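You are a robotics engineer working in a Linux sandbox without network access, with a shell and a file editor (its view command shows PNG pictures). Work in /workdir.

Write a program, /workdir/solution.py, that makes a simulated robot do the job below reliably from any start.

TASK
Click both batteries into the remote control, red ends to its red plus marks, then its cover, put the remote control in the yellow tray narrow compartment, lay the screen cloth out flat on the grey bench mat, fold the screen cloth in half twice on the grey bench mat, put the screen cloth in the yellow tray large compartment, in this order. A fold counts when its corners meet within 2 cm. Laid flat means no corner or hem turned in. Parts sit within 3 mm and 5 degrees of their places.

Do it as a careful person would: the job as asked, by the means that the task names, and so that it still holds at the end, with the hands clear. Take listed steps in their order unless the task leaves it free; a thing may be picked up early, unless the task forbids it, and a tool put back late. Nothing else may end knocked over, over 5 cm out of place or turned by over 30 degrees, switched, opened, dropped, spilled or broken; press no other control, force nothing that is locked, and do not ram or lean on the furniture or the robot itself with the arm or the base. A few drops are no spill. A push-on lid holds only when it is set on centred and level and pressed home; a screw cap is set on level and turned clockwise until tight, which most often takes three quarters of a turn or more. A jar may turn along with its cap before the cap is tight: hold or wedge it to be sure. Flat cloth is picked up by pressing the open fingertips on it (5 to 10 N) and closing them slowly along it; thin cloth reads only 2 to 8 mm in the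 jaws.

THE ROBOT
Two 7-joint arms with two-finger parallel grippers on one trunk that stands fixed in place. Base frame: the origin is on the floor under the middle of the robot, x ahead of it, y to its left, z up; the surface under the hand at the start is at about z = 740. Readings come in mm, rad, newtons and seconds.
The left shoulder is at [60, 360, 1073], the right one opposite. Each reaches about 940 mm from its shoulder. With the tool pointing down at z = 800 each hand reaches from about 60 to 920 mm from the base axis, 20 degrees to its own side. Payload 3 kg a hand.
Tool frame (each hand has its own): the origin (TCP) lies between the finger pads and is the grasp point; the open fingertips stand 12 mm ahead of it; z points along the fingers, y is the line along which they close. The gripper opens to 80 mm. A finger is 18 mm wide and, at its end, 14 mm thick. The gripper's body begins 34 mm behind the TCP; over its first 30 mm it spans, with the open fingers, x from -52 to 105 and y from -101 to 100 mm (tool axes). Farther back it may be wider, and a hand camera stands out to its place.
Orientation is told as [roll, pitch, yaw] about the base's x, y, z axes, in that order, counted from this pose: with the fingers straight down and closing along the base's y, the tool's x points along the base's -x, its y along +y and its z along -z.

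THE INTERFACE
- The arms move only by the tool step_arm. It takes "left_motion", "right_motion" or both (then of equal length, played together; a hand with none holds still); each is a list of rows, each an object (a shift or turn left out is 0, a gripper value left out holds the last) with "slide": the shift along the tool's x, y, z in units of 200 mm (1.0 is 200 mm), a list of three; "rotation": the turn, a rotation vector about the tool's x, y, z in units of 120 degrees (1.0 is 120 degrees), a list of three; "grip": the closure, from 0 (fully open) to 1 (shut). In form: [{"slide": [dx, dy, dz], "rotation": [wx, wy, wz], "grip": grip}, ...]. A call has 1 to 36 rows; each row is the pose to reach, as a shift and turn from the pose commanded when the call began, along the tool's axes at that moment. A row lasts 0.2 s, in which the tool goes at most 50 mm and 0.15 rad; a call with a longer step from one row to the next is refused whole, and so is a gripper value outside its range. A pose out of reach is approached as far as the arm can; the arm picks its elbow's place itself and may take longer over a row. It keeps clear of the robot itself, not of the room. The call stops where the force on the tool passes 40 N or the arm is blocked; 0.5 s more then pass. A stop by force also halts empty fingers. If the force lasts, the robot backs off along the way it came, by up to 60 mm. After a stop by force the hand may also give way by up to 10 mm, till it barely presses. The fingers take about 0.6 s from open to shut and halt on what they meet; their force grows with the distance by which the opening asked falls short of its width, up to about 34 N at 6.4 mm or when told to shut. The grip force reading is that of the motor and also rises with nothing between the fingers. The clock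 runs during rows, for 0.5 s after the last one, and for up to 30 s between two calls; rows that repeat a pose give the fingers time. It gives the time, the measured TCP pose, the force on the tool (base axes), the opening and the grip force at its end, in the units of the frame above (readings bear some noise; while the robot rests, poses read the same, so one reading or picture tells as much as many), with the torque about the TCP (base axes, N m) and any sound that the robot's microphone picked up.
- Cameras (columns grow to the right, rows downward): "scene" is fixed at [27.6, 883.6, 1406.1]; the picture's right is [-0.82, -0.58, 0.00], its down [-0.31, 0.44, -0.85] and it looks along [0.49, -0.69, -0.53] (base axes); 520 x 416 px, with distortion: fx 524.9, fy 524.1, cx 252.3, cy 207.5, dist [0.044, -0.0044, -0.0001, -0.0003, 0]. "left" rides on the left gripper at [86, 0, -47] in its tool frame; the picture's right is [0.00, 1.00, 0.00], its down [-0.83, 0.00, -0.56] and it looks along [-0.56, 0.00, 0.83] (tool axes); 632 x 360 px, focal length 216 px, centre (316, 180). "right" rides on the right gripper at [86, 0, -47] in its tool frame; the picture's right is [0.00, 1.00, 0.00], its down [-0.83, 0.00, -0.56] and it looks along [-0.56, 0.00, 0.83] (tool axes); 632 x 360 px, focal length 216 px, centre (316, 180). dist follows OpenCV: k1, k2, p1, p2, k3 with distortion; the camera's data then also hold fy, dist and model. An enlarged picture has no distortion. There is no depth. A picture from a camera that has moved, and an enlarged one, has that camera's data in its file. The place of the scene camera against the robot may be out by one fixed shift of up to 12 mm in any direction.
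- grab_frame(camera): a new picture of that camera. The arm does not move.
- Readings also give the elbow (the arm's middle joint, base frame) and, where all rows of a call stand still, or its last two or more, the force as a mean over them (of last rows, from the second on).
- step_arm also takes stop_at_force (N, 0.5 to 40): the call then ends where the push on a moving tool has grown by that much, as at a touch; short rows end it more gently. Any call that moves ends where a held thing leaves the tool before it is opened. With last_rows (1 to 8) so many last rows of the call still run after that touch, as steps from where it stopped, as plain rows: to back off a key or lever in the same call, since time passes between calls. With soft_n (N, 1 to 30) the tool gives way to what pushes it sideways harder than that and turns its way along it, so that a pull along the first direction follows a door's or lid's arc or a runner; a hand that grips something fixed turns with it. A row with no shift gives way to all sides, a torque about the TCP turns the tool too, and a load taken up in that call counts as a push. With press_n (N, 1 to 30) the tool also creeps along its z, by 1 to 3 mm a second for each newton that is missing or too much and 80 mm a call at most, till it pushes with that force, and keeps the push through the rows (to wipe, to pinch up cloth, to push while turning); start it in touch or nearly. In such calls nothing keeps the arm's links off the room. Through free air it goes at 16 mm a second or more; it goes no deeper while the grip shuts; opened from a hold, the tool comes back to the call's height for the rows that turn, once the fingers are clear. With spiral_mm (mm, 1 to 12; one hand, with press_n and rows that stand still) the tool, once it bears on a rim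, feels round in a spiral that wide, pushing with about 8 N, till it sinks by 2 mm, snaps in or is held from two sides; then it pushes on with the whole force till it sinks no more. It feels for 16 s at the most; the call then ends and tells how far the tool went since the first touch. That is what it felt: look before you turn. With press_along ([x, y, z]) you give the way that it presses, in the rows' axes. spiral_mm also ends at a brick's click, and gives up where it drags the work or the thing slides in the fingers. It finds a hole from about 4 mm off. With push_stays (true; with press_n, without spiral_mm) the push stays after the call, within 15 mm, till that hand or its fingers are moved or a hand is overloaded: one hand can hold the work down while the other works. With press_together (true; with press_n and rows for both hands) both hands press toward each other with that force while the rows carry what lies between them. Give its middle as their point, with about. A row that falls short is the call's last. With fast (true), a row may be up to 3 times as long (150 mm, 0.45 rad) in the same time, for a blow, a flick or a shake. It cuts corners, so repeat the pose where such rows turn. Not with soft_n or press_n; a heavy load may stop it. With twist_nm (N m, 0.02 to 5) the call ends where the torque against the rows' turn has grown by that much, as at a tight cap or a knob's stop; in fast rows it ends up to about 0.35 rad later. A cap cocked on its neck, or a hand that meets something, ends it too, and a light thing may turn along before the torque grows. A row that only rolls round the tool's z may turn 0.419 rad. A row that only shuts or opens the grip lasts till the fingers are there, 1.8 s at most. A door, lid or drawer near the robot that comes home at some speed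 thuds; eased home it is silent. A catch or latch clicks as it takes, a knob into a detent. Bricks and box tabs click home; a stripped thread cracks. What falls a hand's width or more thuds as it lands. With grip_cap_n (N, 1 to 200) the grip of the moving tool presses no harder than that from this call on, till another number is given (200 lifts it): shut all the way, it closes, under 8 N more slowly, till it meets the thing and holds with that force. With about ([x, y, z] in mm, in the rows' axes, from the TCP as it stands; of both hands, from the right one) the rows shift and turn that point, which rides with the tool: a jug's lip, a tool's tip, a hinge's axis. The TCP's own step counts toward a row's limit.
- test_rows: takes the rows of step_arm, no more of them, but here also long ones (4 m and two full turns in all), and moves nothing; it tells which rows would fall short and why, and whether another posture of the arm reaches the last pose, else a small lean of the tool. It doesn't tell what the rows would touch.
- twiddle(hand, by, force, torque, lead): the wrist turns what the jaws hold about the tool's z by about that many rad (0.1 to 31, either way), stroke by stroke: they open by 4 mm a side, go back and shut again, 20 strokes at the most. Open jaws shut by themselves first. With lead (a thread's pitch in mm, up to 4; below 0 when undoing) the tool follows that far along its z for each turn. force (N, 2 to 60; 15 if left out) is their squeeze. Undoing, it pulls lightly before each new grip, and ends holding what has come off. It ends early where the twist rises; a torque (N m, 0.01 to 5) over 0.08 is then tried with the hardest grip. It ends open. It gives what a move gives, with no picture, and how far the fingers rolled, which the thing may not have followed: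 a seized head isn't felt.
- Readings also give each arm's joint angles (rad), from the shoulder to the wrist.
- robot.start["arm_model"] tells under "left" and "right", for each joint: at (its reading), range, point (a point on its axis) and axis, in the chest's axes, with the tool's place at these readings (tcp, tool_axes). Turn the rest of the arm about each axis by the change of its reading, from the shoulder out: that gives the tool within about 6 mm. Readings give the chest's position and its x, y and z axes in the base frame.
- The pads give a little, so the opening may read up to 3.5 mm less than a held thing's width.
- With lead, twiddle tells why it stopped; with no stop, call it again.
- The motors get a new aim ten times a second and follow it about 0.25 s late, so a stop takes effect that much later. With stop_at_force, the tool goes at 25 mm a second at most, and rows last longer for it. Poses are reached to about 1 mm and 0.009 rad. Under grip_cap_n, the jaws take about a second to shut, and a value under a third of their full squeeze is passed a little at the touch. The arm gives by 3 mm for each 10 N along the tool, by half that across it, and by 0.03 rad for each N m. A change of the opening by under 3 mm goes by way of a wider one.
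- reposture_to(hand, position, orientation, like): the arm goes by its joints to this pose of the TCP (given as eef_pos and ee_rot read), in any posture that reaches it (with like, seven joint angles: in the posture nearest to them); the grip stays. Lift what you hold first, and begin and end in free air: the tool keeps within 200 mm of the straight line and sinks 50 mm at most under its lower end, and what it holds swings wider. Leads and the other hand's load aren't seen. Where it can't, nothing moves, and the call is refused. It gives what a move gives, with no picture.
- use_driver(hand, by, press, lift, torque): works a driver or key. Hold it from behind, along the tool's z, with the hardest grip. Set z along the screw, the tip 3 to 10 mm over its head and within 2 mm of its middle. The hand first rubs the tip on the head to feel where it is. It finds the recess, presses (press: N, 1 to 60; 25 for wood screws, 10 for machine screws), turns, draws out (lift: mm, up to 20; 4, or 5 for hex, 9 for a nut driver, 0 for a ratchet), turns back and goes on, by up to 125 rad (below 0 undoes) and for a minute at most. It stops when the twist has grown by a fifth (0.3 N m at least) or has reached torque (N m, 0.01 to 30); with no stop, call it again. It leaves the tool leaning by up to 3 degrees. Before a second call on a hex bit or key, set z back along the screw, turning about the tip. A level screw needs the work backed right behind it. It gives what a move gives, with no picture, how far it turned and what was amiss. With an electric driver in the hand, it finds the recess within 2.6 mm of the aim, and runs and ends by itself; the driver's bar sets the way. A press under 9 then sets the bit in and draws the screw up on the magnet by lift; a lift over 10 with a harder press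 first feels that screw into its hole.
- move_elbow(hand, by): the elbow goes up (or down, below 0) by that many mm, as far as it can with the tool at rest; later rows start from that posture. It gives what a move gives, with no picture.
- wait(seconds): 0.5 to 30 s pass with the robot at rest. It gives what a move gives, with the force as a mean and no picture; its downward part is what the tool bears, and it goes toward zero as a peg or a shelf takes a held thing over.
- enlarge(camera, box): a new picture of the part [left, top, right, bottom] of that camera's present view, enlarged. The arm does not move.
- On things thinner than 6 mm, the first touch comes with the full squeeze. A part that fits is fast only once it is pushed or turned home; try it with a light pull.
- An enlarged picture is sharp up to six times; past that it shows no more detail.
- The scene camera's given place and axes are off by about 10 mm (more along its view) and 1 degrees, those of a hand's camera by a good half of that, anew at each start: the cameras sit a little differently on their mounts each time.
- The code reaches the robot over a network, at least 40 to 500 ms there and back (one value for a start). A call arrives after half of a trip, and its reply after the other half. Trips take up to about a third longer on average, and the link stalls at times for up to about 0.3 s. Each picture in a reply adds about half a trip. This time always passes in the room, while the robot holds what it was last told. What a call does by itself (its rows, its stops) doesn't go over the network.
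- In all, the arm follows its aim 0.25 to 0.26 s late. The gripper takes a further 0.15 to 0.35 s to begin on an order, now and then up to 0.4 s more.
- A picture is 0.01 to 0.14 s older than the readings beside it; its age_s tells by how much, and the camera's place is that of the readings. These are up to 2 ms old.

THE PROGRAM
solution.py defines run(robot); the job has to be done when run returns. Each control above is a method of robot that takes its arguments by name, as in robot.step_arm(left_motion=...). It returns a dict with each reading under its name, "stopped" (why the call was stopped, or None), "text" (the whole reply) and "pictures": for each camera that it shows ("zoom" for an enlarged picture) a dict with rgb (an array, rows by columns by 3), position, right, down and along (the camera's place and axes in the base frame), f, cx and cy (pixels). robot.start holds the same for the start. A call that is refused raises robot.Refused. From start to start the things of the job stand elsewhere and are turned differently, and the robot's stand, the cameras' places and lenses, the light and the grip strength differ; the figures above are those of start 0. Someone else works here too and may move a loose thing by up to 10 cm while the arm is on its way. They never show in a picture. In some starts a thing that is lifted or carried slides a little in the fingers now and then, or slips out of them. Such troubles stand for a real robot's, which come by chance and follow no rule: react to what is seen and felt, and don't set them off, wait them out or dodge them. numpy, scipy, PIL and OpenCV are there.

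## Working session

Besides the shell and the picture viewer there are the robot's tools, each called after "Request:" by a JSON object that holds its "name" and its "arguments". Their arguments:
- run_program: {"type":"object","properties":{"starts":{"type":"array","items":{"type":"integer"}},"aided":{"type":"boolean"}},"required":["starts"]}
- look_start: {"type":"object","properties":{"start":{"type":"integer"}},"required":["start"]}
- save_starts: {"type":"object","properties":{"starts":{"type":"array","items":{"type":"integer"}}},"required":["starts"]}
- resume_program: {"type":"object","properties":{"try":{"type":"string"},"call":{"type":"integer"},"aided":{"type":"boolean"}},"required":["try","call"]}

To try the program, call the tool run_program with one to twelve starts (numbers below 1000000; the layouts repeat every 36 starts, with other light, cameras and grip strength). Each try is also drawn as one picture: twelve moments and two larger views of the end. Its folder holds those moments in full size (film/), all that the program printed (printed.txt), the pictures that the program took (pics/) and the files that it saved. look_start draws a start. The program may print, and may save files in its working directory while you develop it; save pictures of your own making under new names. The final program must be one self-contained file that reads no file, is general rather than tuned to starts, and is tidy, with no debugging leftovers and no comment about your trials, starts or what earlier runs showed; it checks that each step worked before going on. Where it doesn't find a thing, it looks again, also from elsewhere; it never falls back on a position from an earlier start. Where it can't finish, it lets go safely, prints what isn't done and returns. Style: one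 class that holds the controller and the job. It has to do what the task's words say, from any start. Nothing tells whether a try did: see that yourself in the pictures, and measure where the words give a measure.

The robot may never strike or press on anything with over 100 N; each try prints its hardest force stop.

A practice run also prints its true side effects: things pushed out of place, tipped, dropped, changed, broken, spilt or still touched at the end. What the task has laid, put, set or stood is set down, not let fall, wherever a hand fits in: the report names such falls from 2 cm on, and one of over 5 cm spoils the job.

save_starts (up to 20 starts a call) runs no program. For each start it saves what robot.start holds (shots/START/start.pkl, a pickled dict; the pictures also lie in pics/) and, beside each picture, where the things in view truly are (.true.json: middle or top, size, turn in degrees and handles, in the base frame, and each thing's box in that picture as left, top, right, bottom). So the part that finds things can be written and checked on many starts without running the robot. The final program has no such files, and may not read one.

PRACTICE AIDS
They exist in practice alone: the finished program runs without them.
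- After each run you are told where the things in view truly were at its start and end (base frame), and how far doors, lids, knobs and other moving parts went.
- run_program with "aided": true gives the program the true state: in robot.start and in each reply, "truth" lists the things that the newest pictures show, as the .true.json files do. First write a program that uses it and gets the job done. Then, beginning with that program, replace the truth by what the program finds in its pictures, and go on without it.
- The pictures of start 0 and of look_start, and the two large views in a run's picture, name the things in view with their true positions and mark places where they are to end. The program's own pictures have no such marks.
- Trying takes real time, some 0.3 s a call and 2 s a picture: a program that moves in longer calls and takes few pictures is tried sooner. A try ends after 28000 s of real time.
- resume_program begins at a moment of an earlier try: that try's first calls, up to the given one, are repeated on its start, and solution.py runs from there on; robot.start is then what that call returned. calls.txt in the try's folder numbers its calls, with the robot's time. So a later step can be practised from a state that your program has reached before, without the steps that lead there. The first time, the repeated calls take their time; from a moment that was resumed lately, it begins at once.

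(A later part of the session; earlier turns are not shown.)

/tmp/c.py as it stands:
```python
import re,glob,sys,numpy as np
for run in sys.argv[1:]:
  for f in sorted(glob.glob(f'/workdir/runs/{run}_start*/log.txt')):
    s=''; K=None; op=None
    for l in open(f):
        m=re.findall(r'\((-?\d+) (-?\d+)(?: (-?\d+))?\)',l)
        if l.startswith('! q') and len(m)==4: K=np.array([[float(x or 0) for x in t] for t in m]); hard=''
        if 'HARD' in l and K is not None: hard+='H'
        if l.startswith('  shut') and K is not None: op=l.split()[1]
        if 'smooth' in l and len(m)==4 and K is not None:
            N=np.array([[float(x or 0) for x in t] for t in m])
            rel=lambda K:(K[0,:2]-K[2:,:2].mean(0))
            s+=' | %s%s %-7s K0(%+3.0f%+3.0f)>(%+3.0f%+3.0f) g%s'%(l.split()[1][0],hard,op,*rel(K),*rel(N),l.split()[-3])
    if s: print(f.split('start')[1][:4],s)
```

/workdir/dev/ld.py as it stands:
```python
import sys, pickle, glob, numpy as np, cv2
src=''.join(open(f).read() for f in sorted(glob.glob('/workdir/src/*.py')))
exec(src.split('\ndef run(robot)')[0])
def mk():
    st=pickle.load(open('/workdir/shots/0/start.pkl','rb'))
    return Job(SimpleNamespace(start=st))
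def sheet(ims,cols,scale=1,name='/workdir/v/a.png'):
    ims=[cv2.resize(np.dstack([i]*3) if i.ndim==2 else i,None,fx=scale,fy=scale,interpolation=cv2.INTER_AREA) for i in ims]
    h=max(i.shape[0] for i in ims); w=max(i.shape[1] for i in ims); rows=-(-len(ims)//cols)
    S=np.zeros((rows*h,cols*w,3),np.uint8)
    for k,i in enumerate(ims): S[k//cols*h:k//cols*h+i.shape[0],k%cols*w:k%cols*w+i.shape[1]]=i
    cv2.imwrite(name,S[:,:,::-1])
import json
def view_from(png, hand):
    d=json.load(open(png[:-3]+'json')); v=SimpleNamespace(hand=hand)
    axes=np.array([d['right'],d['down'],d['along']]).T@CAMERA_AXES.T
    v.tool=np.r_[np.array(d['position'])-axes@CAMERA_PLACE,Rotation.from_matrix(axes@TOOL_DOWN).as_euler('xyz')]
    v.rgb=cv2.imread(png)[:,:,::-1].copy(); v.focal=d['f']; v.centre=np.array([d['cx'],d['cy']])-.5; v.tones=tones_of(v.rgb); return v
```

View /workdir/v/a.png

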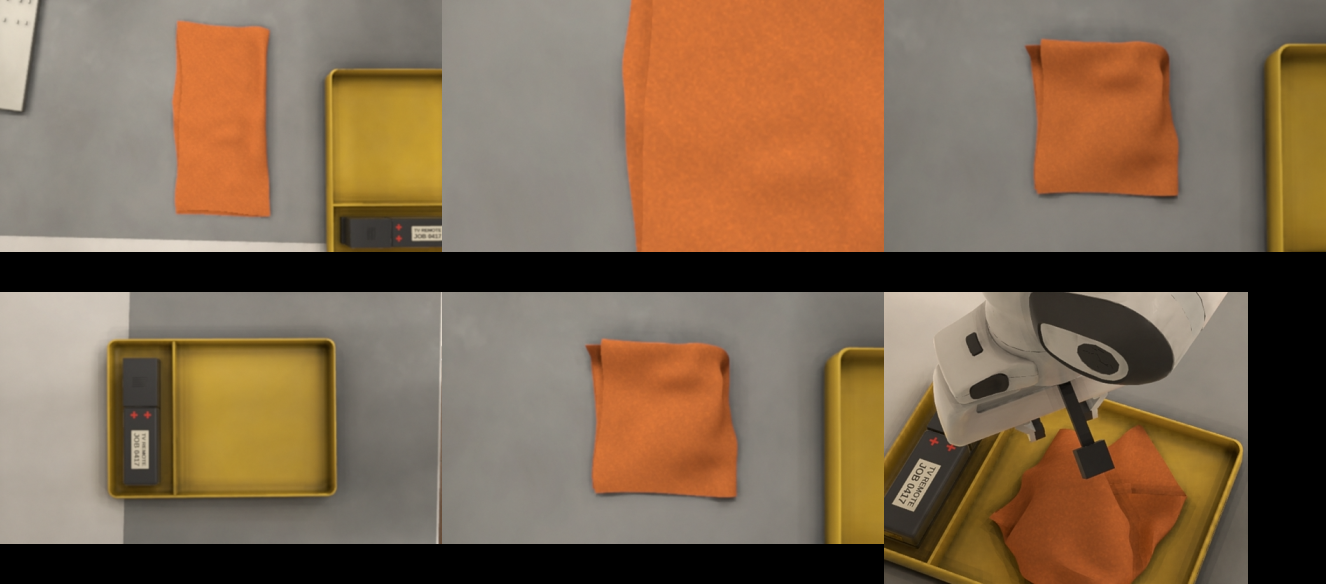

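```bash
cd /workdir && wc -l src/*.py solution.py && python3 -c "import ast;ast.parse(open('solution.py').read())" && cat dev/build.sh
```

```text
   182 src/a_head.py
   216 src/b_motion.py
   195 src/c_see.py
   385 src/d_remote.py
   297 src/e_cloth.py
    31 src/f_job.py
  1420 solution.py
  2726 total
#!/bin/bash
# build.sh tN : experiment build; all prints go to log.txt, only lines starting with '!' are printed
cd /workdir; { cat src/*.py dev/rec.py dev/cx.py; cat <<'P'
import builtins, os
def print(*a, **k):
    s = ' '.join(str(x) for x in a); open('log.txt', 'a').write(s + '\n')
    if s.startswith(('! tray', 'DONE', 'NOT DONE', 'real', 'The job', 'Stopped')): builtins.print(s)
N = int(os.getcwd().split('start')[-1].split('/')[0]) if 'start' in os.getcwd() else 0
P
for f in "$@"; do cat dev/$f.py; done; } > solution.py; python3 -m py_compile solution.py
```

Request:
{"name": "run_program", "arguments": {"starts": [7062,7109,7153,7195,7235,7236,7281,7328,7366,7403,7445,7466], "aided": true}}

```text
start 7062: the program ran to its end; ended at 740 s after 313 calls; force stops 0; side effects: none; picture: runs/074_start7062/film.png
truly, at the start (base frame, mm): remote control middle [396.0, -265.0, 761.0], turned 91.0 degrees; battery middle [460.0, -205.0, 755.0], turned 91.0 degrees; battery middle [496.0, -204.0, 755.0], turned -89.0 degrees; battery cover middle [478.0, -315.0, 757.0], turned 85.0 degrees; yellow tray narrow compartment top [565.0, 399.0, 744.0], turned -105.0 degrees; screen cloth middle [483.0, 176.0, 753.0], its own corners [[363.0, 74.0, 741.0], [574.0, 70.0, 741.0], [595.0, 266.0, 743.0], [377.0, 276.0, 742.0]], 43% lying open; grey bench mat top [480.0, 160.0, 740.0], turned 0.0 degrees; yellow tray large compartment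 top [417.0, 439.0, 744.0], turned -105.0 degrees; red loom middle [570.0, -386.0, 743.0]; yellow loom middle [670.0, -386.0, 743.0]; remote board middle [438.0, -265.0, 745.0], turned 1.0 degrees; red plug middle [547.0, -468.0, 745.0], turned -85.0 degrees; red plug middle [593.0, -468.0, 745.0], turned -95.0 degrees; yellow plug middle [647.0, -468.0, 745.0], turned -76.0 degrees; yellow plug middle [693.0, -468.0, 745.0], turned -109.0 degrees; yellow tray middle [460.0, 428.0, 752.0], turned -105.0 degrees
truly, at the end (base frame, mm): remote control middle [563.0, 400.0, 757.0], turned 75.0 degrees; battery cover middle [550.0, 352.0, 762.0], turned 75.0 degrees; screen cloth middle [411.0, 439.0, 755.0], its own corners [[438.0, 353.0, 745.0], [451.0, 336.0, 747.0], [445.0, 336.0, 745.0], [433.0, 348.0, 745.0]], 24% lying open; grey bench mat top [480.0, 160.0, 740.0], turned 0.0 degrees; yellow tray large compartment top [415.0, 439.0, 744.0], turned -105.0 degrees; pilot bulb middle [550.0, 660.0, 765.0], turned -90.0 degrees; yellow tray middle [458.0, 428.0, 752.0], turned -105.0 degrees; control knob middle [595.0, 660.0, 756.0], turned -40.0 degrees; red plug middle [547.0, -468.0, 745.0], turned -85.0 degrees; red plug middle [593.0, -468.0, 745.0], turned -95.0 degrees; fittings board middle [625.0, 705.0, 750.0], turned -90.0 degrees; red loom middle [570.0, -386.0, 743.0]; yellow plug middle [647.0, -468.0, 745.0], turned -76.0 degrees; yellow plug middle [693.0, -468.0, 745.0], turned -109.0 degrees; remote board middle [438.0, -265.0, 745.0], turned 0.0 degrees; yellow loom middle [670.0, -386.0, 743.0]
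The job is done.

start 7109: the program ran to its end; ended at 555 s after 293 calls; force stops 0; side effects: none; picture: runs/074_start7109/film.png
truly, at the start (base frame, mm): remote control middle [503.0, -124.0, 761.0], turned 12.0 degrees; battery middle [576.0, -175.0, 755.0], turned 12.0 degrees; battery middle [583.0, -210.0, 755.0], turned -168.0 degrees; battery cover middle [471.0, -214.0, 757.0], turned 6.0 degrees; yellow tray narrow compartment top [573.0, 455.0, 744.0], turned -108.0 degrees; screen cloth middle [520.0, 158.0, 753.0], its own corners [[434.0, 27.0, 741.0], [637.0, 82.0, 741.0], [602.0, 276.0, 744.0], [390.0, 224.0, 742.0]], 43% lying open; grey bench mat top [480.0, 210.0, 740.0], turned 0.0 degrees; yellow tray large compartment top [427.0, 501.0, 744.0], turned -108.0 degrees; red loom middle [570.0, -336.0, 743.0]; remote board middle [512.0, -165.0, 745.0], turned -78.0 degrees; yellow loom middle [670.0, -336.0, 743.0]; red plug middle [593.0, -418.0, 745.0], turned -95.0 degrees; red plug middle [547.0, -418.0, 745.0], turned -85.0 degrees; yellow plug middle [647.0, -418.0, 745.0], turned -76.0 degrees; yellow plug middle [693.0, -418.0, 745.0], turned -109.0 degrees; yellow tray middle [469.0, 488.0, 752.0], turned -108.0 degrees
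truly, at the end (base frame, mm): remote control middle [575.0, 455.0, 757.0], turned 73.0 degrees; battery cover middle [560.0, 408.0, 762.0], turned 73.0 degrees; yellow tray narrow compartment top [573.0, 455.0, 744.0], turned -108.0 degrees; screen cloth middle [427.0, 518.0, 752.0], its own corners [[478.0, 418.0, 749.0], [483.0, 435.0, 752.0], [488.0, 436.0, 750.0], [492.0, 434.0, 746.0]], 25% lying open; grey bench mat top [480.0, 210.0, 740.0], turned 0.0 degrees; yellow tray large compartment top [427.0, 501.0, 744.0], turned -108.0 degrees; yellow tray middle [469.0, 488.0, 752.0], turned -108.0 degrees; pilot bulb middle [550.0, 710.0, 765.0], turned -90.0 degrees; control knob middle [595.0, 710.0, 756.0], turned -40.0 degrees; cartridge fuse middle [550.0, 800.0, 764.0], turned -90.0 degrees; red plug middle [547.0, -418.0, 745.0], turned -85.0 degrees; control knob middle [597.0, 755.0, 756.0], turned -125.0 degrees; fuse cap middle [647.0, 720.0, 761.0], turned -90.0 degrees; red plug middle [593.0, -418.0, 745.0], turned -95.0 degrees; control knob middle [595.0, 800.0, 756.0], turned -70.0 degrees; fittings board middle [625.0, 755.0, 750.0], turned -90.0 degrees
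The job is done.

start 7153: the program ran to its end; ended at 448 s after 255 calls; force stops 0; side effects: none; picture: runs/074_start7153/film.png
truly, at the start (base frame, mm): remote control middle [434.0, -270.0, 761.0], turned 153.0 degrees; battery middle [410.0, -185.0, 755.0], turned 153.0 degrees; battery middle [426.0, -153.0, 755.0], turned -27.0 degrees; battery cover middle [516.0, -219.0, 757.0], turned 147.0 degrees; yellow tray narrow compartment top [562.0, 429.0, 744.0], turned -83.0 degrees; screen cloth middle [503.0, 58.0, 753.0], its own corners [[430.0, -82.0, 741.0], [627.0, -7.0, 741.0], [572.0, 183.0, 744.0], [367.0, 110.0, 742.0]], 43% lying open; grey bench mat top [480.0, 111.0, 740.0], turned 0.0 degrees; yellow tray large compartment top [410.0, 409.0, 744.0], turned -83.0 degrees; remote board middle [453.0, -232.0, 745.0], turned 63.0 degrees; red loom middle [570.0, -436.0, 743.0]; yellow loom middle [670.0, -436.0, 743.0]; red plug middle [547.0, -518.0, 745.0], turned -85.0 degrees; red plug middle [593.0, -518.0, 745.0], turned -95.0 degrees; yellow plug middle [647.0, -518.0, 745.0], turned -76.0 degrees; yellow tray middle [454.0, 415.0, 752.0], turned -83.0 degrees; yellow plug middle [693.0, -518.0, 745.0], turned -109.0 degrees
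truly, at the end (base frame, mm): remote control middle [563.0, 428.0, 757.0], turned 98.0 degrees; battery cover middle [570.0, 379.0, 762.0], turned 98.0 degrees; yellow tray narrow compartment top [562.0, 429.0, 744.0], turned -83.0 degrees; screen cloth middle [409.0, 410.0, 755.0], its own corners [[488.0, 340.0, 745.0], [491.0, 344.0, 751.0], [489.0, 347.0, 749.0], [488.0, 352.0, 746.0]], 24% lying open; grey bench mat top [480.0, 111.0, 740.0], turned 0.0 degrees; yellow tray large compartment top [410.0, 409.0, 744.0], turned -83.0 degrees; pilot bulb middle [550.0, 610.0, 765.0], turned -90.0 degrees; red plug middle [547.0, -518.0, 745.0], turned -85.0 degrees; control knob middle [595.0, 610.0, 756.0], turned -40.0 degrees; yellow tray middle [454.0, 415.0, 752.0], turned -83.0 degrees; red plug middle [593.0, -518.0, 745.0], turned -95.0 degrees; fuse cap middle [647.0, 620.0, 761.0], turned -90.0 degrees; fittings board middle [625.0, 655.0, 750.0], turned -90.0 degrees; red loom middle [570.0, -436.0, 743.0]; yellow plug middle [647.0, -518.0, 745.0], turned -76.0 degrees; screening can middle [700.0, 607.0, 778.0], turned -90.0 degrees
The job is done.

start 7195: the program ran to its end; ended at 743 s after 402 calls; force stops 4, the hardest at 40 N; side effects: none; picture: runs/074_start7195/film.png
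truly, at the start (base frame, mm): remote control middle [446.0, -407.0, 761.0], turned -122.0 degrees; battery middle [360.0, -424.0, 755.0], turned -122.0 degrees; battery middle [329.0, -404.0, 755.0], turned 58.0 degrees; battery cover middle [404.0, -321.0, 757.0], turned -128.0 degrees; yellow tray narrow compartment top [628.0, 348.0, 744.0], turned -70.0 degrees; screen cloth middle [531.0, -23.0, 753.0], its own corners [[419.0, -133.0, 741.0], [629.0, -123.0, 741.0], [636.0, 75.0, 744.0], [418.0, 70.0, 742.0]], 44% lying open; grey bench mat top [480.0, 10.0, 740.0], turned 0.0 degrees; yellow tray large compartment top [485.0, 295.0, 744.0], turned -70.0 degrees; remote board middle [411.0, -385.0, 745.0], turned 148.0 degrees; red loom middle [570.0, -536.0, 743.0]; red plug middle [547.0, -618.0, 745.0], turned -85.0 degrees; red plug middle [593.0, -618.0, 745.0], turned -95.0 degrees; yellow loom middle [670.0, -536.0, 743.0]; yellow plug middle [647.0, -618.0, 745.0], turned -76.0 degrees; yellow tray middle [526.0, 310.0, 752.0], turned -70.0 degrees; yellow plug middle [693.0, -618.0, 745.0], turned -109.0 degrees
truly, at the end (base frame, mm): remote control middle [632.0, 351.0, 757.0], turned -69.0 degrees; battery cover middle [614.0, 398.0, 762.0], turned -69.0 degrees; yellow tray narrow compartment top [629.0, 349.0, 744.0], turned -70.0 degrees; screen cloth middle [488.0, 298.0, 756.0], its own corners [[578.0, 253.0, 745.0], [582.0, 251.0, 749.0], [581.0, 254.0, 747.0], [578.0, 256.0, 746.0]], 23% lying open; grey bench mat top [480.0, 10.0, 740.0], turned 0.0 degrees; yellow tray large compartment top [486.0, 295.0, 744.0], turned -70.0 degrees; pilot bulb middle [550.0, 510.0, 765.0], turned -90.0 degrees; red plug middle [547.0, -618.0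, 745.0], turned -85.0 degrees; red loom middle [570.0, -536.0, 743.0]; red plug middle [593.0, -618.0, 745.0], turned -95.0 degrees; control knob middle [595.0, 510.0, 756.0], turned -40.0 degrees; remote board middle [411.0, -385.0, 745.0], turned 148.0 degrees; fittings board middle [625.0, 555.0, 750.0], turned -90.0 degrees; fuse cap middle [647.0, 520.0, 761.0], turned -90.0 degrees; yellow plug middle [647.0, -618.0, 745.0], turned -76.0 degrees; yellow loom middle [670.0, -536.0, 743.0]
The job is done.

start 7235: the program ran to its end; ended at 464 s after 261 calls; force stops 0; side effects: none; picture: runs/074_start7235/film.png
truly, at the start (base frame, mm): remote control middle [456.0, -308.0, 761.0], turned -165.0 degrees; battery middle [381.0, -260.0, 755.0], turned -165.0 degrees; battery middle [372.0, -225.0, 755.0], turned 15.0 degrees; battery cover middle [483.0, -216.0, 757.0], turned -171.0 degrees; yellow tray narrow compartment top [591.0, 453.0, 744.0], turned -87.0 degrees; screen cloth middle [539.0, 72.0, 753.0], its own corners [[446.0, -55.0, 741.0], [652.0, -11.0, 741.0], [627.0, 186.0, 744.0], [413.0, 145.0, 742.0]], 43% lying open; grey bench mat top [480.0, 111.0, 740.0], turned 0.0 degrees; yellow tray large compartment top [438.0, 446.0, 744.0], turned -87.0 degrees; remote board middle [445.0, -267.0, 745.0], turned 105.0 degrees; red loom middle [570.0, -436.0, 743.0]; red plug middle [547.0, -518.0, 745.0], turned -85.0 degrees; yellow tray middle [482.0, 448.0, 752.0], turned -87.0 degrees; yellow loom middle [670.0, -436.0, 743.0]; red plug middle [593.0, -518.0, 745.0], turned -95.0 degrees; yellow plug middle [647.0, -518.0, 745.0], turned -76.0 degrees; yellow plug middle [693.0, -518.0, 745.0], turned -109.0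 degrees
truly, at the end (base frame, mm): remote control middle [588.0, 451.0, 757.0], turned 92.0 degrees; battery cover middle [590.0, 401.0, 762.0], turned 92.0 degrees; yellow tray narrow compartment top [589.0, 453.0, 744.0], turned -87.0 degrees; screen cloth middle [427.0, 436.0, 755.0], its own corners [[494.0, 353.0, 745.0], [498.0, 359.0, 756.0], [498.0, 362.0, 752.0], [496.0, 366.0, 750.0]], 24% lying open; grey bench mat top [480.0, 111.0, 740.0], turned 0.0 degrees; yellow tray large compartment top [436.0, 446.0, 744.0], turned -87.0 degrees; pilot bulb middle [550.0, 610.0, 765.0], turned -90.0 degrees; cartridge fuse middle [550.0, 700.0, 764.0], turned -90.0 degrees; red plug middle [547.0, -518.0, 745.0], turned -85.0 degrees; yellow tray middle [480.0, 448.0, 752.0], turned -87.0 degrees; control knob middle [595.0, 610.0, 756.0], turned -40.0 degrees; control knob middle [597.0, 655.0, 756.0], turned -125.0 degrees; control knob middle [595.0, 700.0, 756.0], turned -70.0 degrees; red plug middle [593.0, -518.0, 745.0], turned -95.0 degrees; smoothing capacitor middle [647.0, 685.0, 778.0], turned -90.0 degrees; fuse cap middle [647.0, 620.0, 761.0], turned -90.0 degrees
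The job is done.

start 7236: the program ran to its end; ended at 622 s after 298 calls; force stops 0; side effects: none; picture: runs/074_start7236/film.png
truly, at the start (base frame, mm): remote control middle [347.0, -201.0, 761.0], turned 64.0 degrees; battery middle [432.0, -175.0, 755.0], turned 64.0 degrees; battery middle [464.0, -191.0, 755.0], turned -116.0 degrees; battery cover middle [399.0, -281.0, 757.0], turned 58.0 degrees; yellow tray narrow compartment top [576.0, 400.0, 744.0], turned -78.0 degrees; screen cloth middle [505.0, 73.0, 753.0], its own corners [[396.0, -41.0, 741.0], [606.0, -24.0, 741.0], [606.0, 174.0, 743.0], [389.0, 161.0, 742.0]], 43% lying open; grey bench mat top [480.0, 111.0, 740.0], turned 0.0 degrees; yellow tray large compartment top [426.0, 368.0, 744.0], turned -78.0 degrees; red loom middle [570.0, -436.0, 743.0]; remote board middle [385.0, -219.0, 745.0], turned -26.0 degrees; yellow loom middle [670.0, -436.0, 743.0]; red plug middle [547.0, -518.0, 745.0], turned -85.0 degrees; red plug middle [593.0, -518.0, 745.0], turned -95.0 degrees; yellow plug middle [647.0, -518.0, 745.0], turned -76.0 degrees; yellow plug middle [693.0, -518.0, 745.0], turned -109.0 degrees; yellow tray middle [469.0, 378.0, 752.0], turned -78.0 degrees
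truly, at the end (base frame, mm): remote control middle [576.0, 402.0, 757.0], turned 102.0 degrees; battery cover middle [587.0, 353.0, 762.0], turned 101.0 degrees; yellow tray narrow compartment top [576.0, 400.0, 744.0], turned -78.0 degrees; screen cloth middle [424.0, 367.0, 755.0], its own corners [[506.0, 319.0, 745.0], [516.0, 319.0, 746.0], [510.0, 322.0, 746.0], [498.0, 338.0, 748.0]], 23% lying open; grey bench mat top [480.0, 111.0, 740.0], turned 0.0 degrees; yellow tray large compartment top [426.0, 368.0, 744.0], turned -78.0 degrees; pilot bulb middle [550.0, 610.0, 765.0], turned -90.0 degrees; red plug middle [547.0, -518.0, 745.0], turned -85.0 degrees; control knob middle [595.0, 610.0, 756.0], turned -40.0 degrees; control knob middle [597.0, 655.0, 756.0], turned -125.0 degrees; red plug middle [593.0, -518.0, 745.0], turned -95.0 degrees; fuse cap middle [647.0, 620.0, 761.0], turned -90.0 degrees; fittings board middle [625.0, 655.0, 750.0], turned -90.0 degrees; yellow tray middle [469.0, 378.0, 752.0], turned -78.0 degrees; red loom middle [570.0, -436.0, 743.0]; yellow plug middle [647.0, -518.0, 745.0], turned -76.0 degrees
The job is done.

start 7281: the program ran to its end; ended at 941 s after 447 calls; force stops 0; side effects: none; picture: runs/074_start7281/film.png
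truly, at the start (base frame, mm): remote control middle [352.0, -166.0, 761.0], turned 126.0 degrees; battery middle [370.0, -79.0, 755.0], turned 126.0 degrees; battery middle [399.0, -58.0, 755.0], turned -54.0 degrees; battery cover middle [448.0, -158.0, 757.0], turned 120.0 degrees; yellow tray narrow compartment top [571.0, 355.0, 744.0], turned -94.0 degrees; screen cloth middle [531.0, 130.0, 753.0], its own corners [[410.0, 30.0, 741.0], [620.0, 22.0, 741.0], [645.0, 218.0, 744.0], [427.0, 232.0, 742.0]], 43% lying open; grey bench mat top [480.0, 111.0, 740.0], turned 0.0 degrees; yellow tray large compartment top [418.0, 365.0, 744.0], turned -94.0 degrees; yellow tray middle [462.0, 362.0, 752.0], turned -94.0 degrees; remote board middle [386.0, -141.0, 745.0], turned 36.0 degrees; red loom middle [570.0, -436.0, 743.0]; yellow loom middle [670.0, -436.0, 743.0]
truly, at the end (base frame, mm): remote control middle [574.0, 353.0, 757.0], turned 86.0 degrees; battery cover middle [570.0, 303.0, 762.0], turned 86.0 degrees; screen cloth middle [411.0, 356.0, 757.0], its own corners [[477.0, 275.0, 745.0], [473.0, 282.0, 752.0], [482.0, 286.0, 749.0], [479.0, 283.0, 745.0]], 21% lying open; grey bench mat top [480.0, 111.0, 740.0], turned 0.0 degrees; yellow tray large compartment top [419.0, 364.0, 744.0], turned -94.0 degrees; pilot bulb middle [550.0, 610.0, 765.0], turned -90.0 degrees; red plug middle [547.0, -518.0, 745.0], turned -85.0 degrees; control knob middle [595.0, 610.0, 756.0], turned -40.0 degrees; control knob middle [597.0, 655.0, 756.0], turned -125.0 degrees; control knob middle [595.0, 700.0, 756.0], turned -70.0 degrees; red plug middle [593.0, -518.0, 745.0], turned -95.0 degrees; smoothing capacitor middle [647.0, 685.0, 778.0],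 turned -90.0 degrees; fuse cap middle [647.0, 620.0, 761.0], turned -90.0 degrees; fittings board middle [625.0, 655.0, 750.0], turned -90.0 degrees; red loom middle [570.0, -436.0, 743.0]; yellow tray middle [463.0, 361.0, 752.0], turned -94.0 degrees
The job is done.

start 7328: the program ran to its end; ended at 698 s after 351 calls; force stops 1, the hardest at 40 N; side effects: none; picture: runs/074_start7328/film.png
truly, at the start (base frame, mm): remote control middle [413.0, -119.0, 772.0], turned 43.0 degrees; battery middle [494.0, -134.0, 755.0], turned 32.0 degrees; battery middle [513.0, -164.0, 755.0], turned -148.0 degrees; battery cover middle [410.0, -207.0, 757.0], turned 26.0 degrees; yellow tray narrow compartment top [611.0, 450.0, 744.0], turned -71.0 degrees; screen cloth middle [447.0, 41.0, 753.0], its own corners [[360.0, -87.0, 741.0], [561.0, -40.0, 741.0], [533.0, 156.0, 744.0], [320.0, 112.0, 742.0]], 42% lying open; grey bench mat top [480.0, 111.0, 740.0], turned 0.0 degrees; yellow tray large compartment top [466.0, 399.0, 744.0], turned -71.0 degrees; red loom middle [570.0, -436.0, 743.0]; yellow loom middle [670.0, -436.0, 743.0]; yellow tray middle [508.0, 414.0, 752.0], turned -71.0 degrees; remote board middle [431.0, -146.0, 746.0], turned -58.0 degrees; red plug middle [593.0, -518.0, 745.0], turned -95.0 degrees; yellow plug middle [647.0, -518.0, 745.0], turned -76.0 degrees; red plug middle [547.0, -518.0, 745.0], turned -85.0 degrees; yellow plug middle [693.0, -518.0, 745.0], turned -109.0 degrees
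truly, at the end (base frame, mm): remote control middle [611.0, 451.0, 757.0], turned 109.0 degrees; battery cover middle [627.0, 403.0, 762.0], turned 110.0 degrees; yellow tray narrow compartment top [611.0, 450.0, 744.0], turned -71.0 degrees; screen cloth middle [470.0, 405.0, 754.0], its own corners [[561.0, 354.0, 747.0], [569.0, 370.0, 750.0], [567.0, 372.0, 748.0], [565.0, 375.0, 745.0]], 25% lying open; pilot bulb middle [550.0, 610.0, 765.0], turned -90.0 degrees; red plug middle [547.0, -518.0, 745.0], turned -85.0 degrees; control knob middle [595.0, 610.0, 756.0], turned -40.0 degrees; red plug middle [593.0, -518.0, 745.0], turned -95.0 degrees; yellow tray middle [508.0, 414.0, 752.0], turned -71.0 degrees; fuse cap middle [647.0, 620.0, 761.0], turned -90.0 degrees; fittings board middle [625.0, 655.0, 750.0], turned -90.0 degrees; red loom middle [570.0, -436.0, 743.0]; yellow plug middle [647.0, -518.0, 745.0], turned -76.0 degrees; screening can middle [700.0, 607.0, 778.0], turned -90.0 degrees; screening can middle [700.0, 655.0, 778.0], turned -90.0 degrees; yellow plug middle [693.0, -518.0, 745.0], turned -109.0 degrees
The job is done.

start 7366: the program ran to its end; ended at 849 s after 389 calls; force stops 0; side effects: none; picture: runs/074_start7366/film.png
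truly, at the start (base frame, mm): remote control middle [511.0, 41.0, 762.0], turned -18.0 degrees; battery middle [547.0, -39.0, 755.0], turned -19.0 degrees; battery middle [535.0, -73.0, 755.0], turned 161.0 degrees; battery cover middle [437.0, -20.0, 757.0], turned -25.0 degrees; yellow tray narrow compartment top [581.0, 542.0, 744.0], turned -76.0 degrees; screen cloth middle [487.0, 172.0, 754.0], its own corners [[381.0, 55.0, 743.0], [590.0, 77.0, 741.0], [587.0, 278.0, 744.0], [368.0, 259.0, 742.0]], 44% lying open; grey bench mat top [480.0, 210.0, 740.0], turned 0.0 degrees; yellow tray large compartment top [432.0, 504.0, 744.0], turned -76.0 degrees; yellow tray middle [475.0, 515.0, 752.0], turned -76.0 degrees; remote board middle [497.0, 2.0, 745.0], turned -109.0 degrees; red loom middle [570.0, -336.0, 743.0]; yellow loom middle [670.0, -336.0, 743.0]; red plug middle [547.0, -418.0, 745.0], turned -85.0 degrees; red plug middle [593.0, -418.0, 745.0], turned -95.0 degrees; yellow plug middle [647.0, -418.0, 745.0], turned -76.0 degrees
truly, at the end (base frame, mm): remote control middle [585.0, 543.0, 757.0], turned 104.0 degrees; battery cover middle [597.0, 494.0, 762.0], turned 104.0 degrees; screen cloth middle [436.0, 508.0, 755.0], its own corners [[514.0, 434.0, 745.0], [508.0, 442.0, 756.0], [511.0, 444.0, 755.0], [512.0, 443.0, 753.0]], 23% lying open; grey bench mat top [480.0, 210.0, 740.0], turned 0.0 degrees; yellow tray large compartment top [434.0, 505.0, 744.0], turned -76.0 degrees; yellow tray middle [477.0, 516.0, 752.0], turned -76.0 degrees; pilot bulb middle [550.0, 710.0, 765.0], turned -90.0 degrees; control knob middle [595.0, 710.0, 756.0], turned -40.0 degrees; cartridge fuse middle [550.0, 800.0, 764.0], turned -90.0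 degrees; red plug middle [547.0, -418.0, 745.0], turned -85.0 degrees; control knob middle [597.0, 755.0, 756.0], turned -125.0 degrees; fuse cap middle [647.0, 720.0, 761.0], turned -90.0 degrees; red plug middle [593.0, -418.0, 745.0], turned -95.0 degrees; control knob middle [595.0, 800.0, 756.0], turned -70.0 degrees; fittings board middle [625.0, 755.0, 750.0], turned -90.0 degrees; smoothing capacitor middle [647.0, 785.0, 778.0], turned -90.0 degrees
The job is done.

start 7403: the program ran to its end; ended at 572 s after 284 calls; force stops 2, the hardest at 40 N; side effects: none; picture: runs/074_start7403/film.png
truly, at the start (base frame, mm): remote control middle [421.0, -209.0, 762.0], turned 83.0 degrees; battery middle [492.0, -157.0, 756.0], turned 83.0 degrees; battery middle [528.0, -161.0, 756.0], turned -97.0 degrees; battery cover middle [496.0, -268.0, 757.0], turned 77.0 degrees; yellow tray narrow compartment top [645.0, 284.0, 744.0], turned -101.0 degrees; screen cloth middle [464.0, -16.0, 753.0], its own corners [[365.0, -138.0, 741.0], [573.0, -104.0, 741.0], [558.0, 92.0, 744.0], [342.0, 63.0, 742.0]], 42% lying open; grey bench mat top [480.0, 10.0, 740.0], turned 0.0 degrees; yellow tray large compartment top [494.0, 312.0, 744.0], turned -101.0 degrees; remote board middle [463.0, -214.0, 746.0], turned -7.0 degrees; red loom middle [570.0, -536.0, 743.0]; yellow tray middle [538.0, 304.0, 752.0], turned -101.0 degrees; red plug middle [547.0, -618.0, 745.0], turned -85.0 degrees; yellow loom middle [670.0, -536.0, 743.0]; red plug middle [593.0, -618.0, 745.0], turned -95.0 degrees; yellow plug middle [647.0, -618.0, 745.0], turned -76.0 degrees; yellow plug middle [693.0, -618.0, 745.0], turned -109.0 degrees
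truly, at the end (base frame, mm): remote control middle [646.0, 285.0, 757.0], turned 79.0 degrees; battery cover middle [636.0, 236.0, 762.0], turned 79.0 degrees; yellow tray narrow compartment top [645.0, 284.0, 744.0], turned -101.0 degrees; screen cloth middle [489.0, 313.0, 753.0], its own corners [[548.0, 220.0, 745.0], [538.0, 228.0, 755.0], [554.0, 232.0, 750.0], [554.0, 232.0, 748.0]], 24% lying open; grey bench mat top [480.0, 10.0, 740.0], turned 0.0 degrees; yellow tray large compartment top [494.0, 312.0, 744.0], turned -101.0 degrees; pilot bulb middle [550.0, 510.0, 765.0], turned -90.0 degrees; red plug middle [547.0, -618.0, 745.0], turned -85.0 degrees; control knob middle [595.0, 600.0, 756.0], turned -70.0 degrees; control knob middle [597.0, 555.0, 756.0], turned -125.0 degrees; red loom middle [570.0, -536.0, 743.0]; red plug middle [593.0, -618.0, 745.0], turned -95.0 degrees; control knob middle [595.0, 510.0, 756.0], turned -40.0 degrees; smoothing capacitor middle [647.0, 585.0, 778.0], turned -90.0 degrees; fittings board middle [625.0, 555.0, 750.0], turned -90.0 degrees; fuse cap middle [647.0, 520.0, 761.0], turned -90.0 degrees
The job is done.

start 7445: the program ran to its end; ended at 644 s after 360 calls; force stops 2, the hardest at 40 N; side effects: none; picture: runs/074_start7445/film.png
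truly, at the start (base frame, mm): remote control middle [361.0, -239.0, 761.0], turned 128.0 degrees; battery middle [375.0, -152.0, 755.0], turned 128.0 degrees; battery middle [404.0, -130.0, 755.0], turned -52.0 degrees; battery cover middle [456.0, -228.0, 757.0], turned 122.0 degrees; yellow tray narrow compartment top [602.0, 441.0, 744.0], turned -64.0 degrees; screen cloth middle [529.0, 158.0, 753.0], its own corners [[438.0, 30.0, 741.0], [643.0, 77.0, 741.0], [616.0, 273.0, 744.0], [402.0, 229.0, 742.0]], 43% lying open; grey bench mat top [480.0, 111.0, 740.0], turned 0.0 degrees; yellow tray large compartment top [463.0, 375.0, 744.0], turned -64.0 degrees; remote board middle [394.0, -213.0, 745.0], turned 38.0 degrees; red loom middle [570.0, -436.0, 743.0]; red plug middle [547.0, -518.0, 745.0], turned -85.0 degrees; yellow loom middle [670.0, -436.0, 743.0]; red plug middle [593.0, -518.0, 745.0], turned -95.0 degrees; yellow plug middle [647.0, -518.0, 745.0], turned -76.0 degrees; yellow plug middle [693.0, -518.0, 745.0], turned -109.0 degrees; yellow tray middle [503.0, 394.0, 752.0], turned -64.0 degrees
truly, at the end (base frame, mm): remote control middle [602.0, 441.0, 757.0], turned 115.0 degrees; battery cover middle [623.0, 396.0, 762.0], turned 115.0 degrees; yellow tray narrow compartment top [602.0, 441.0, 744.0], turned -64.0 degrees; screen cloth middle [460.0, 380.0, 755.0], its own corners [[548.0, 326.0, 755.0], [550.0, 335.0, 751.0], [547.0, 334.0, 750.0], [548.0, 328.0, 753.0]], 24% lying open; grey bench mat top [480.0, 111.0, 740.0], turned 0.0 degrees; yellow tray large compartment top [463.0, 375.0, 744.0], turned -64.0 degrees; pilot bulb middle [550.0, 610.0, 765.0], turned -90.0 degrees; red plug middle [547.0, -518.0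, 745.0], turned -85.0 degrees; control knob middle [595.0, 610.0, 756.0], turned -40.0 degrees; control knob middle [597.0, 655.0, 756.0], turned -125.0 degrees; control knob middle [595.0, 700.0, 756.0], turned -70.0 degrees; red plug middle [593.0, -518.0, 745.0], turned -95.0 degrees; smoothing capacitor middle [647.0, 685.0, 778.0], turned -90.0 degrees; fuse cap middle [647.0, 620.0, 761.0], turned -90.0 degrees; yellow tray middle [503.0, 394.0, 752.0], turned -64.0 degrees; fittings board middle [625.0, 655.0, 750.0], turned -90.0 degrees
The job is done.

start 7466: the program ran to its end; ended at 561 s after 291 calls; force stops 1, the hardest at 40 N; side effects: none; picture: runs/074_start7466/film.png
truly, at the start (base frame, mm): remote control middle [488.0, -207.0, 761.0], turned -71.0 degrees; battery middle [446.0, -285.0, 755.0], turned -71.0 degrees; battery middle [412.0, -297.0, 755.0], turned 109.0 degrees; battery cover middle [394.0, -187.0, 757.0], turned -77.0 degrees; yellow tray narrow compartment top [689.0, 351.0, 744.0], turned -82.0 degrees; screen cloth middle [472.0, 54.0, 753.0], its own corners [[391.0, -81.0, 741.0], [592.0, -18.0, 741.0], [549.0, 176.0, 744.0], [339.0, 115.0, 742.0]], 43% lying open; grey bench mat top [530.0, 60.0, 740.0], turned 0.0 degrees; yellow tray large compartment top [537.0, 328.0, 744.0], turned -82.0 degrees; yellow tray middle [581.0, 335.0, 752.0], turned -82.0 degrees; remote board middle [448.0, -221.0, 745.0], turned -161.0 degrees; red loom middle [620.0, -486.0, 743.0]; red plug middle [597.0, -568.0, 745.0], turned -85.0 degrees; yellow loom middle [720.0, -486.0, 743.0]; red plug middle [643.0, -568.0, 745.0], turned -95.0 degrees; yellow plug middle [697.0, -568.0, 745.0], turned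 -76.0 degrees; yellow plug middle [743.0, -568.0, 745.0], turned -109.0 degrees
truly, at the end (base frame, mm): screen cloth middle [537.0, 326.0, 756.0], its own corners [[617.0, 263.0, 745.0], [603.0, 259.0, 751.0], [619.0, 261.0, 749.0], [612.0, 258.0, 749.0]], 23% lying open; red plug middle [597.0, -568.0, 745.0], turned -85.0 degrees; red plug middle [643.0, -568.0, 745.0], turned -95.0 degrees; red loom middle [620.0, -486.0, 743.0]; yellow plug middle [697.0, -568.0, 745.0], turned -76.0 degrees; yellow tray middle [580.0, 335.0, 752.0], turned -82.0 degrees; yellow loom middle [720.0, -486.0, 743.0]; yellow plug middle [743.0, -568.0, 745.0], turned -109.0 degrees
The job is done.
```

```bash
cd /workdir && python3 dev/table.py 074; python3 /tmp/c.py 074 | head -60
```

```text
7062  ex 10 Q[r+10 l +0 b( +3 +0) g15] m[r+12 l -9 b( +2 -5) g19] m[r+14 l-12 b( +5-10) g25] t[r+18 l +3 b( +2 -7) g21]
7109  ex  1 Q[r-12 l+14 b( -9+11) g27] m[r -9 l +5 b( -7+13) g20] t[r -8 l +4 b( -8+20) g22]
7153  ex 13 Q[r -3 l +9 b( -9+15) g19] m[r +3 l +2 b( -9 +6) g16] t[r +2 l +1 b( -8 +9) g12]
7195  ex 16 Q[r -2 l+13 b( -6+11) g19] m[r -0 l +2 b( -1 -5) g11] m[r +1 l +3 b( -1 -1) g14] t[r +4 l -0 b( -2 +3) g 7]
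7235  ex 11 Q[r -4 l+12 b( -8+14) g22] m[r +0 l+11 b( -6+13) g22] t[r +2 l +2 b( -7+11) g14]
7236  ex 16 Q[r +0 l+13 b( -6+11) g20] m[r +2 l -4 b( -6 +6) g13] t[r+13 l -1 b(-17+11) g26]
7281  ex  7 Q[r-13 l+20 b( -7 +8) g33] m[r -7 l +0 b( -5 -1) g15] t[r -4 l +3 b( -4 +7) g13]
7328  ex 12 Q[r -3 l+11 b( -9+15) g20] m[r +0 l+11 b( -2+21) g22] t[r +0 l+10 b( -6+24) g25] t[r +2 l +8 b( -4+21) g21]
7366  ex  0 Q[r-12 l +7 b(-10 +9) g22] m[r-10 l +7 b( -6+13) g22] t[r -5 l +2 b( -7 +6) g15]
7403  ex  3 Q[r -7 l -9 b( -9 +1) g16] m[r -8 l -2 b( -6 +8) g21] t[r -6 l -2 b( -6+12) g18]
7445  ex  4 Q[r-12 l+13 b( -8 +7) g26] m[r -6 l +6 b( -2 +3) g11] m[r -2 l -4 b( +8 -6) g12] t[r -2 l +8 b( +0 +2) g11]
7466  ex -2 Q[r-14 l +5 b( -8 +1) g26] m[r -6 l -7 b( -3 -9) g24] t[r -2 l -3 b( -1 -7) g16]
7062  | m 4.0/30  K0(-12 +0)>(-12+12) g20/20 | m 4.8/33  K0(-13+12)>(-16+17) g24/24 | t 6.0/25  K0(-16+16)>(-20 +0) g22/22
7109  | m 5.3/15  K0(+17-20)>(+12-12) g17/20 | t 5.7/18  K0(+12-12)>(+12-14) g21/22
7153  | m 6.8/6   K0( +8-16)>( +2 -5) g10/16 | t 7.3/16  K0( +0 -4)>( +2 -6) g12/12
7195  | mH 4.3/28  K0( +4-18)>( +1 +0) g8/11 | m 4.3/32  K0( +1 +0)>( -0 -2) g6/14 | t 5.9/30  K0( -0 -2)>( -3 -1) g6/7
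7235  | m 4.8/33  K0( +8-19)>( +3-18) g18/22 | t 6.5/31  K0( +3-18)>( +2 -8) g13/14
7236  | m 3.7/38  K0( +3-18)>( +1 +1) g11/13 | t 5.9/32  K0( +1 +1)>( -4 -4) g26/26
7281  | m 4.3/36  K0(+16-24)>(+10 +0) g11/15 | t 5.7/35  K0(+10 -0)>( +6 -6) g12/13
7328  | m 7.6/10  K0( +8-18)>( +1-22) g22/23 | t 7.8/26  K0( -0-22)>( +2-22) g25/25 | t 7.7/27  K0( +0-22)>( +0-18) g21/21
7366  | m 4.4/23  K0(+17-12)>(+13-14) g19/22 | t 5.8/16  K0(+13-14)>( +8 -5) g10/15
7403  | m 4.5/32  K0(+12 +8)>(+11 -2) g15/21 | t 6.1/24  K0(+11 -2)>( +9 -4) g16/18
7445  | m 5.4/17  K0(+16-16)>( +8 -7) g11/11 | m 6.9/22  K0( +8 -7)>( -2 +6) g10/12 | t 6.9/19  K0( -2 +6)>( +2 -9) g9/10
7466  | m 5.0/26  K0(+18 -6)>( +8+12) g22/24 | t 6.0/35  K0( +8+10)>( +3 +6) g16/16
```

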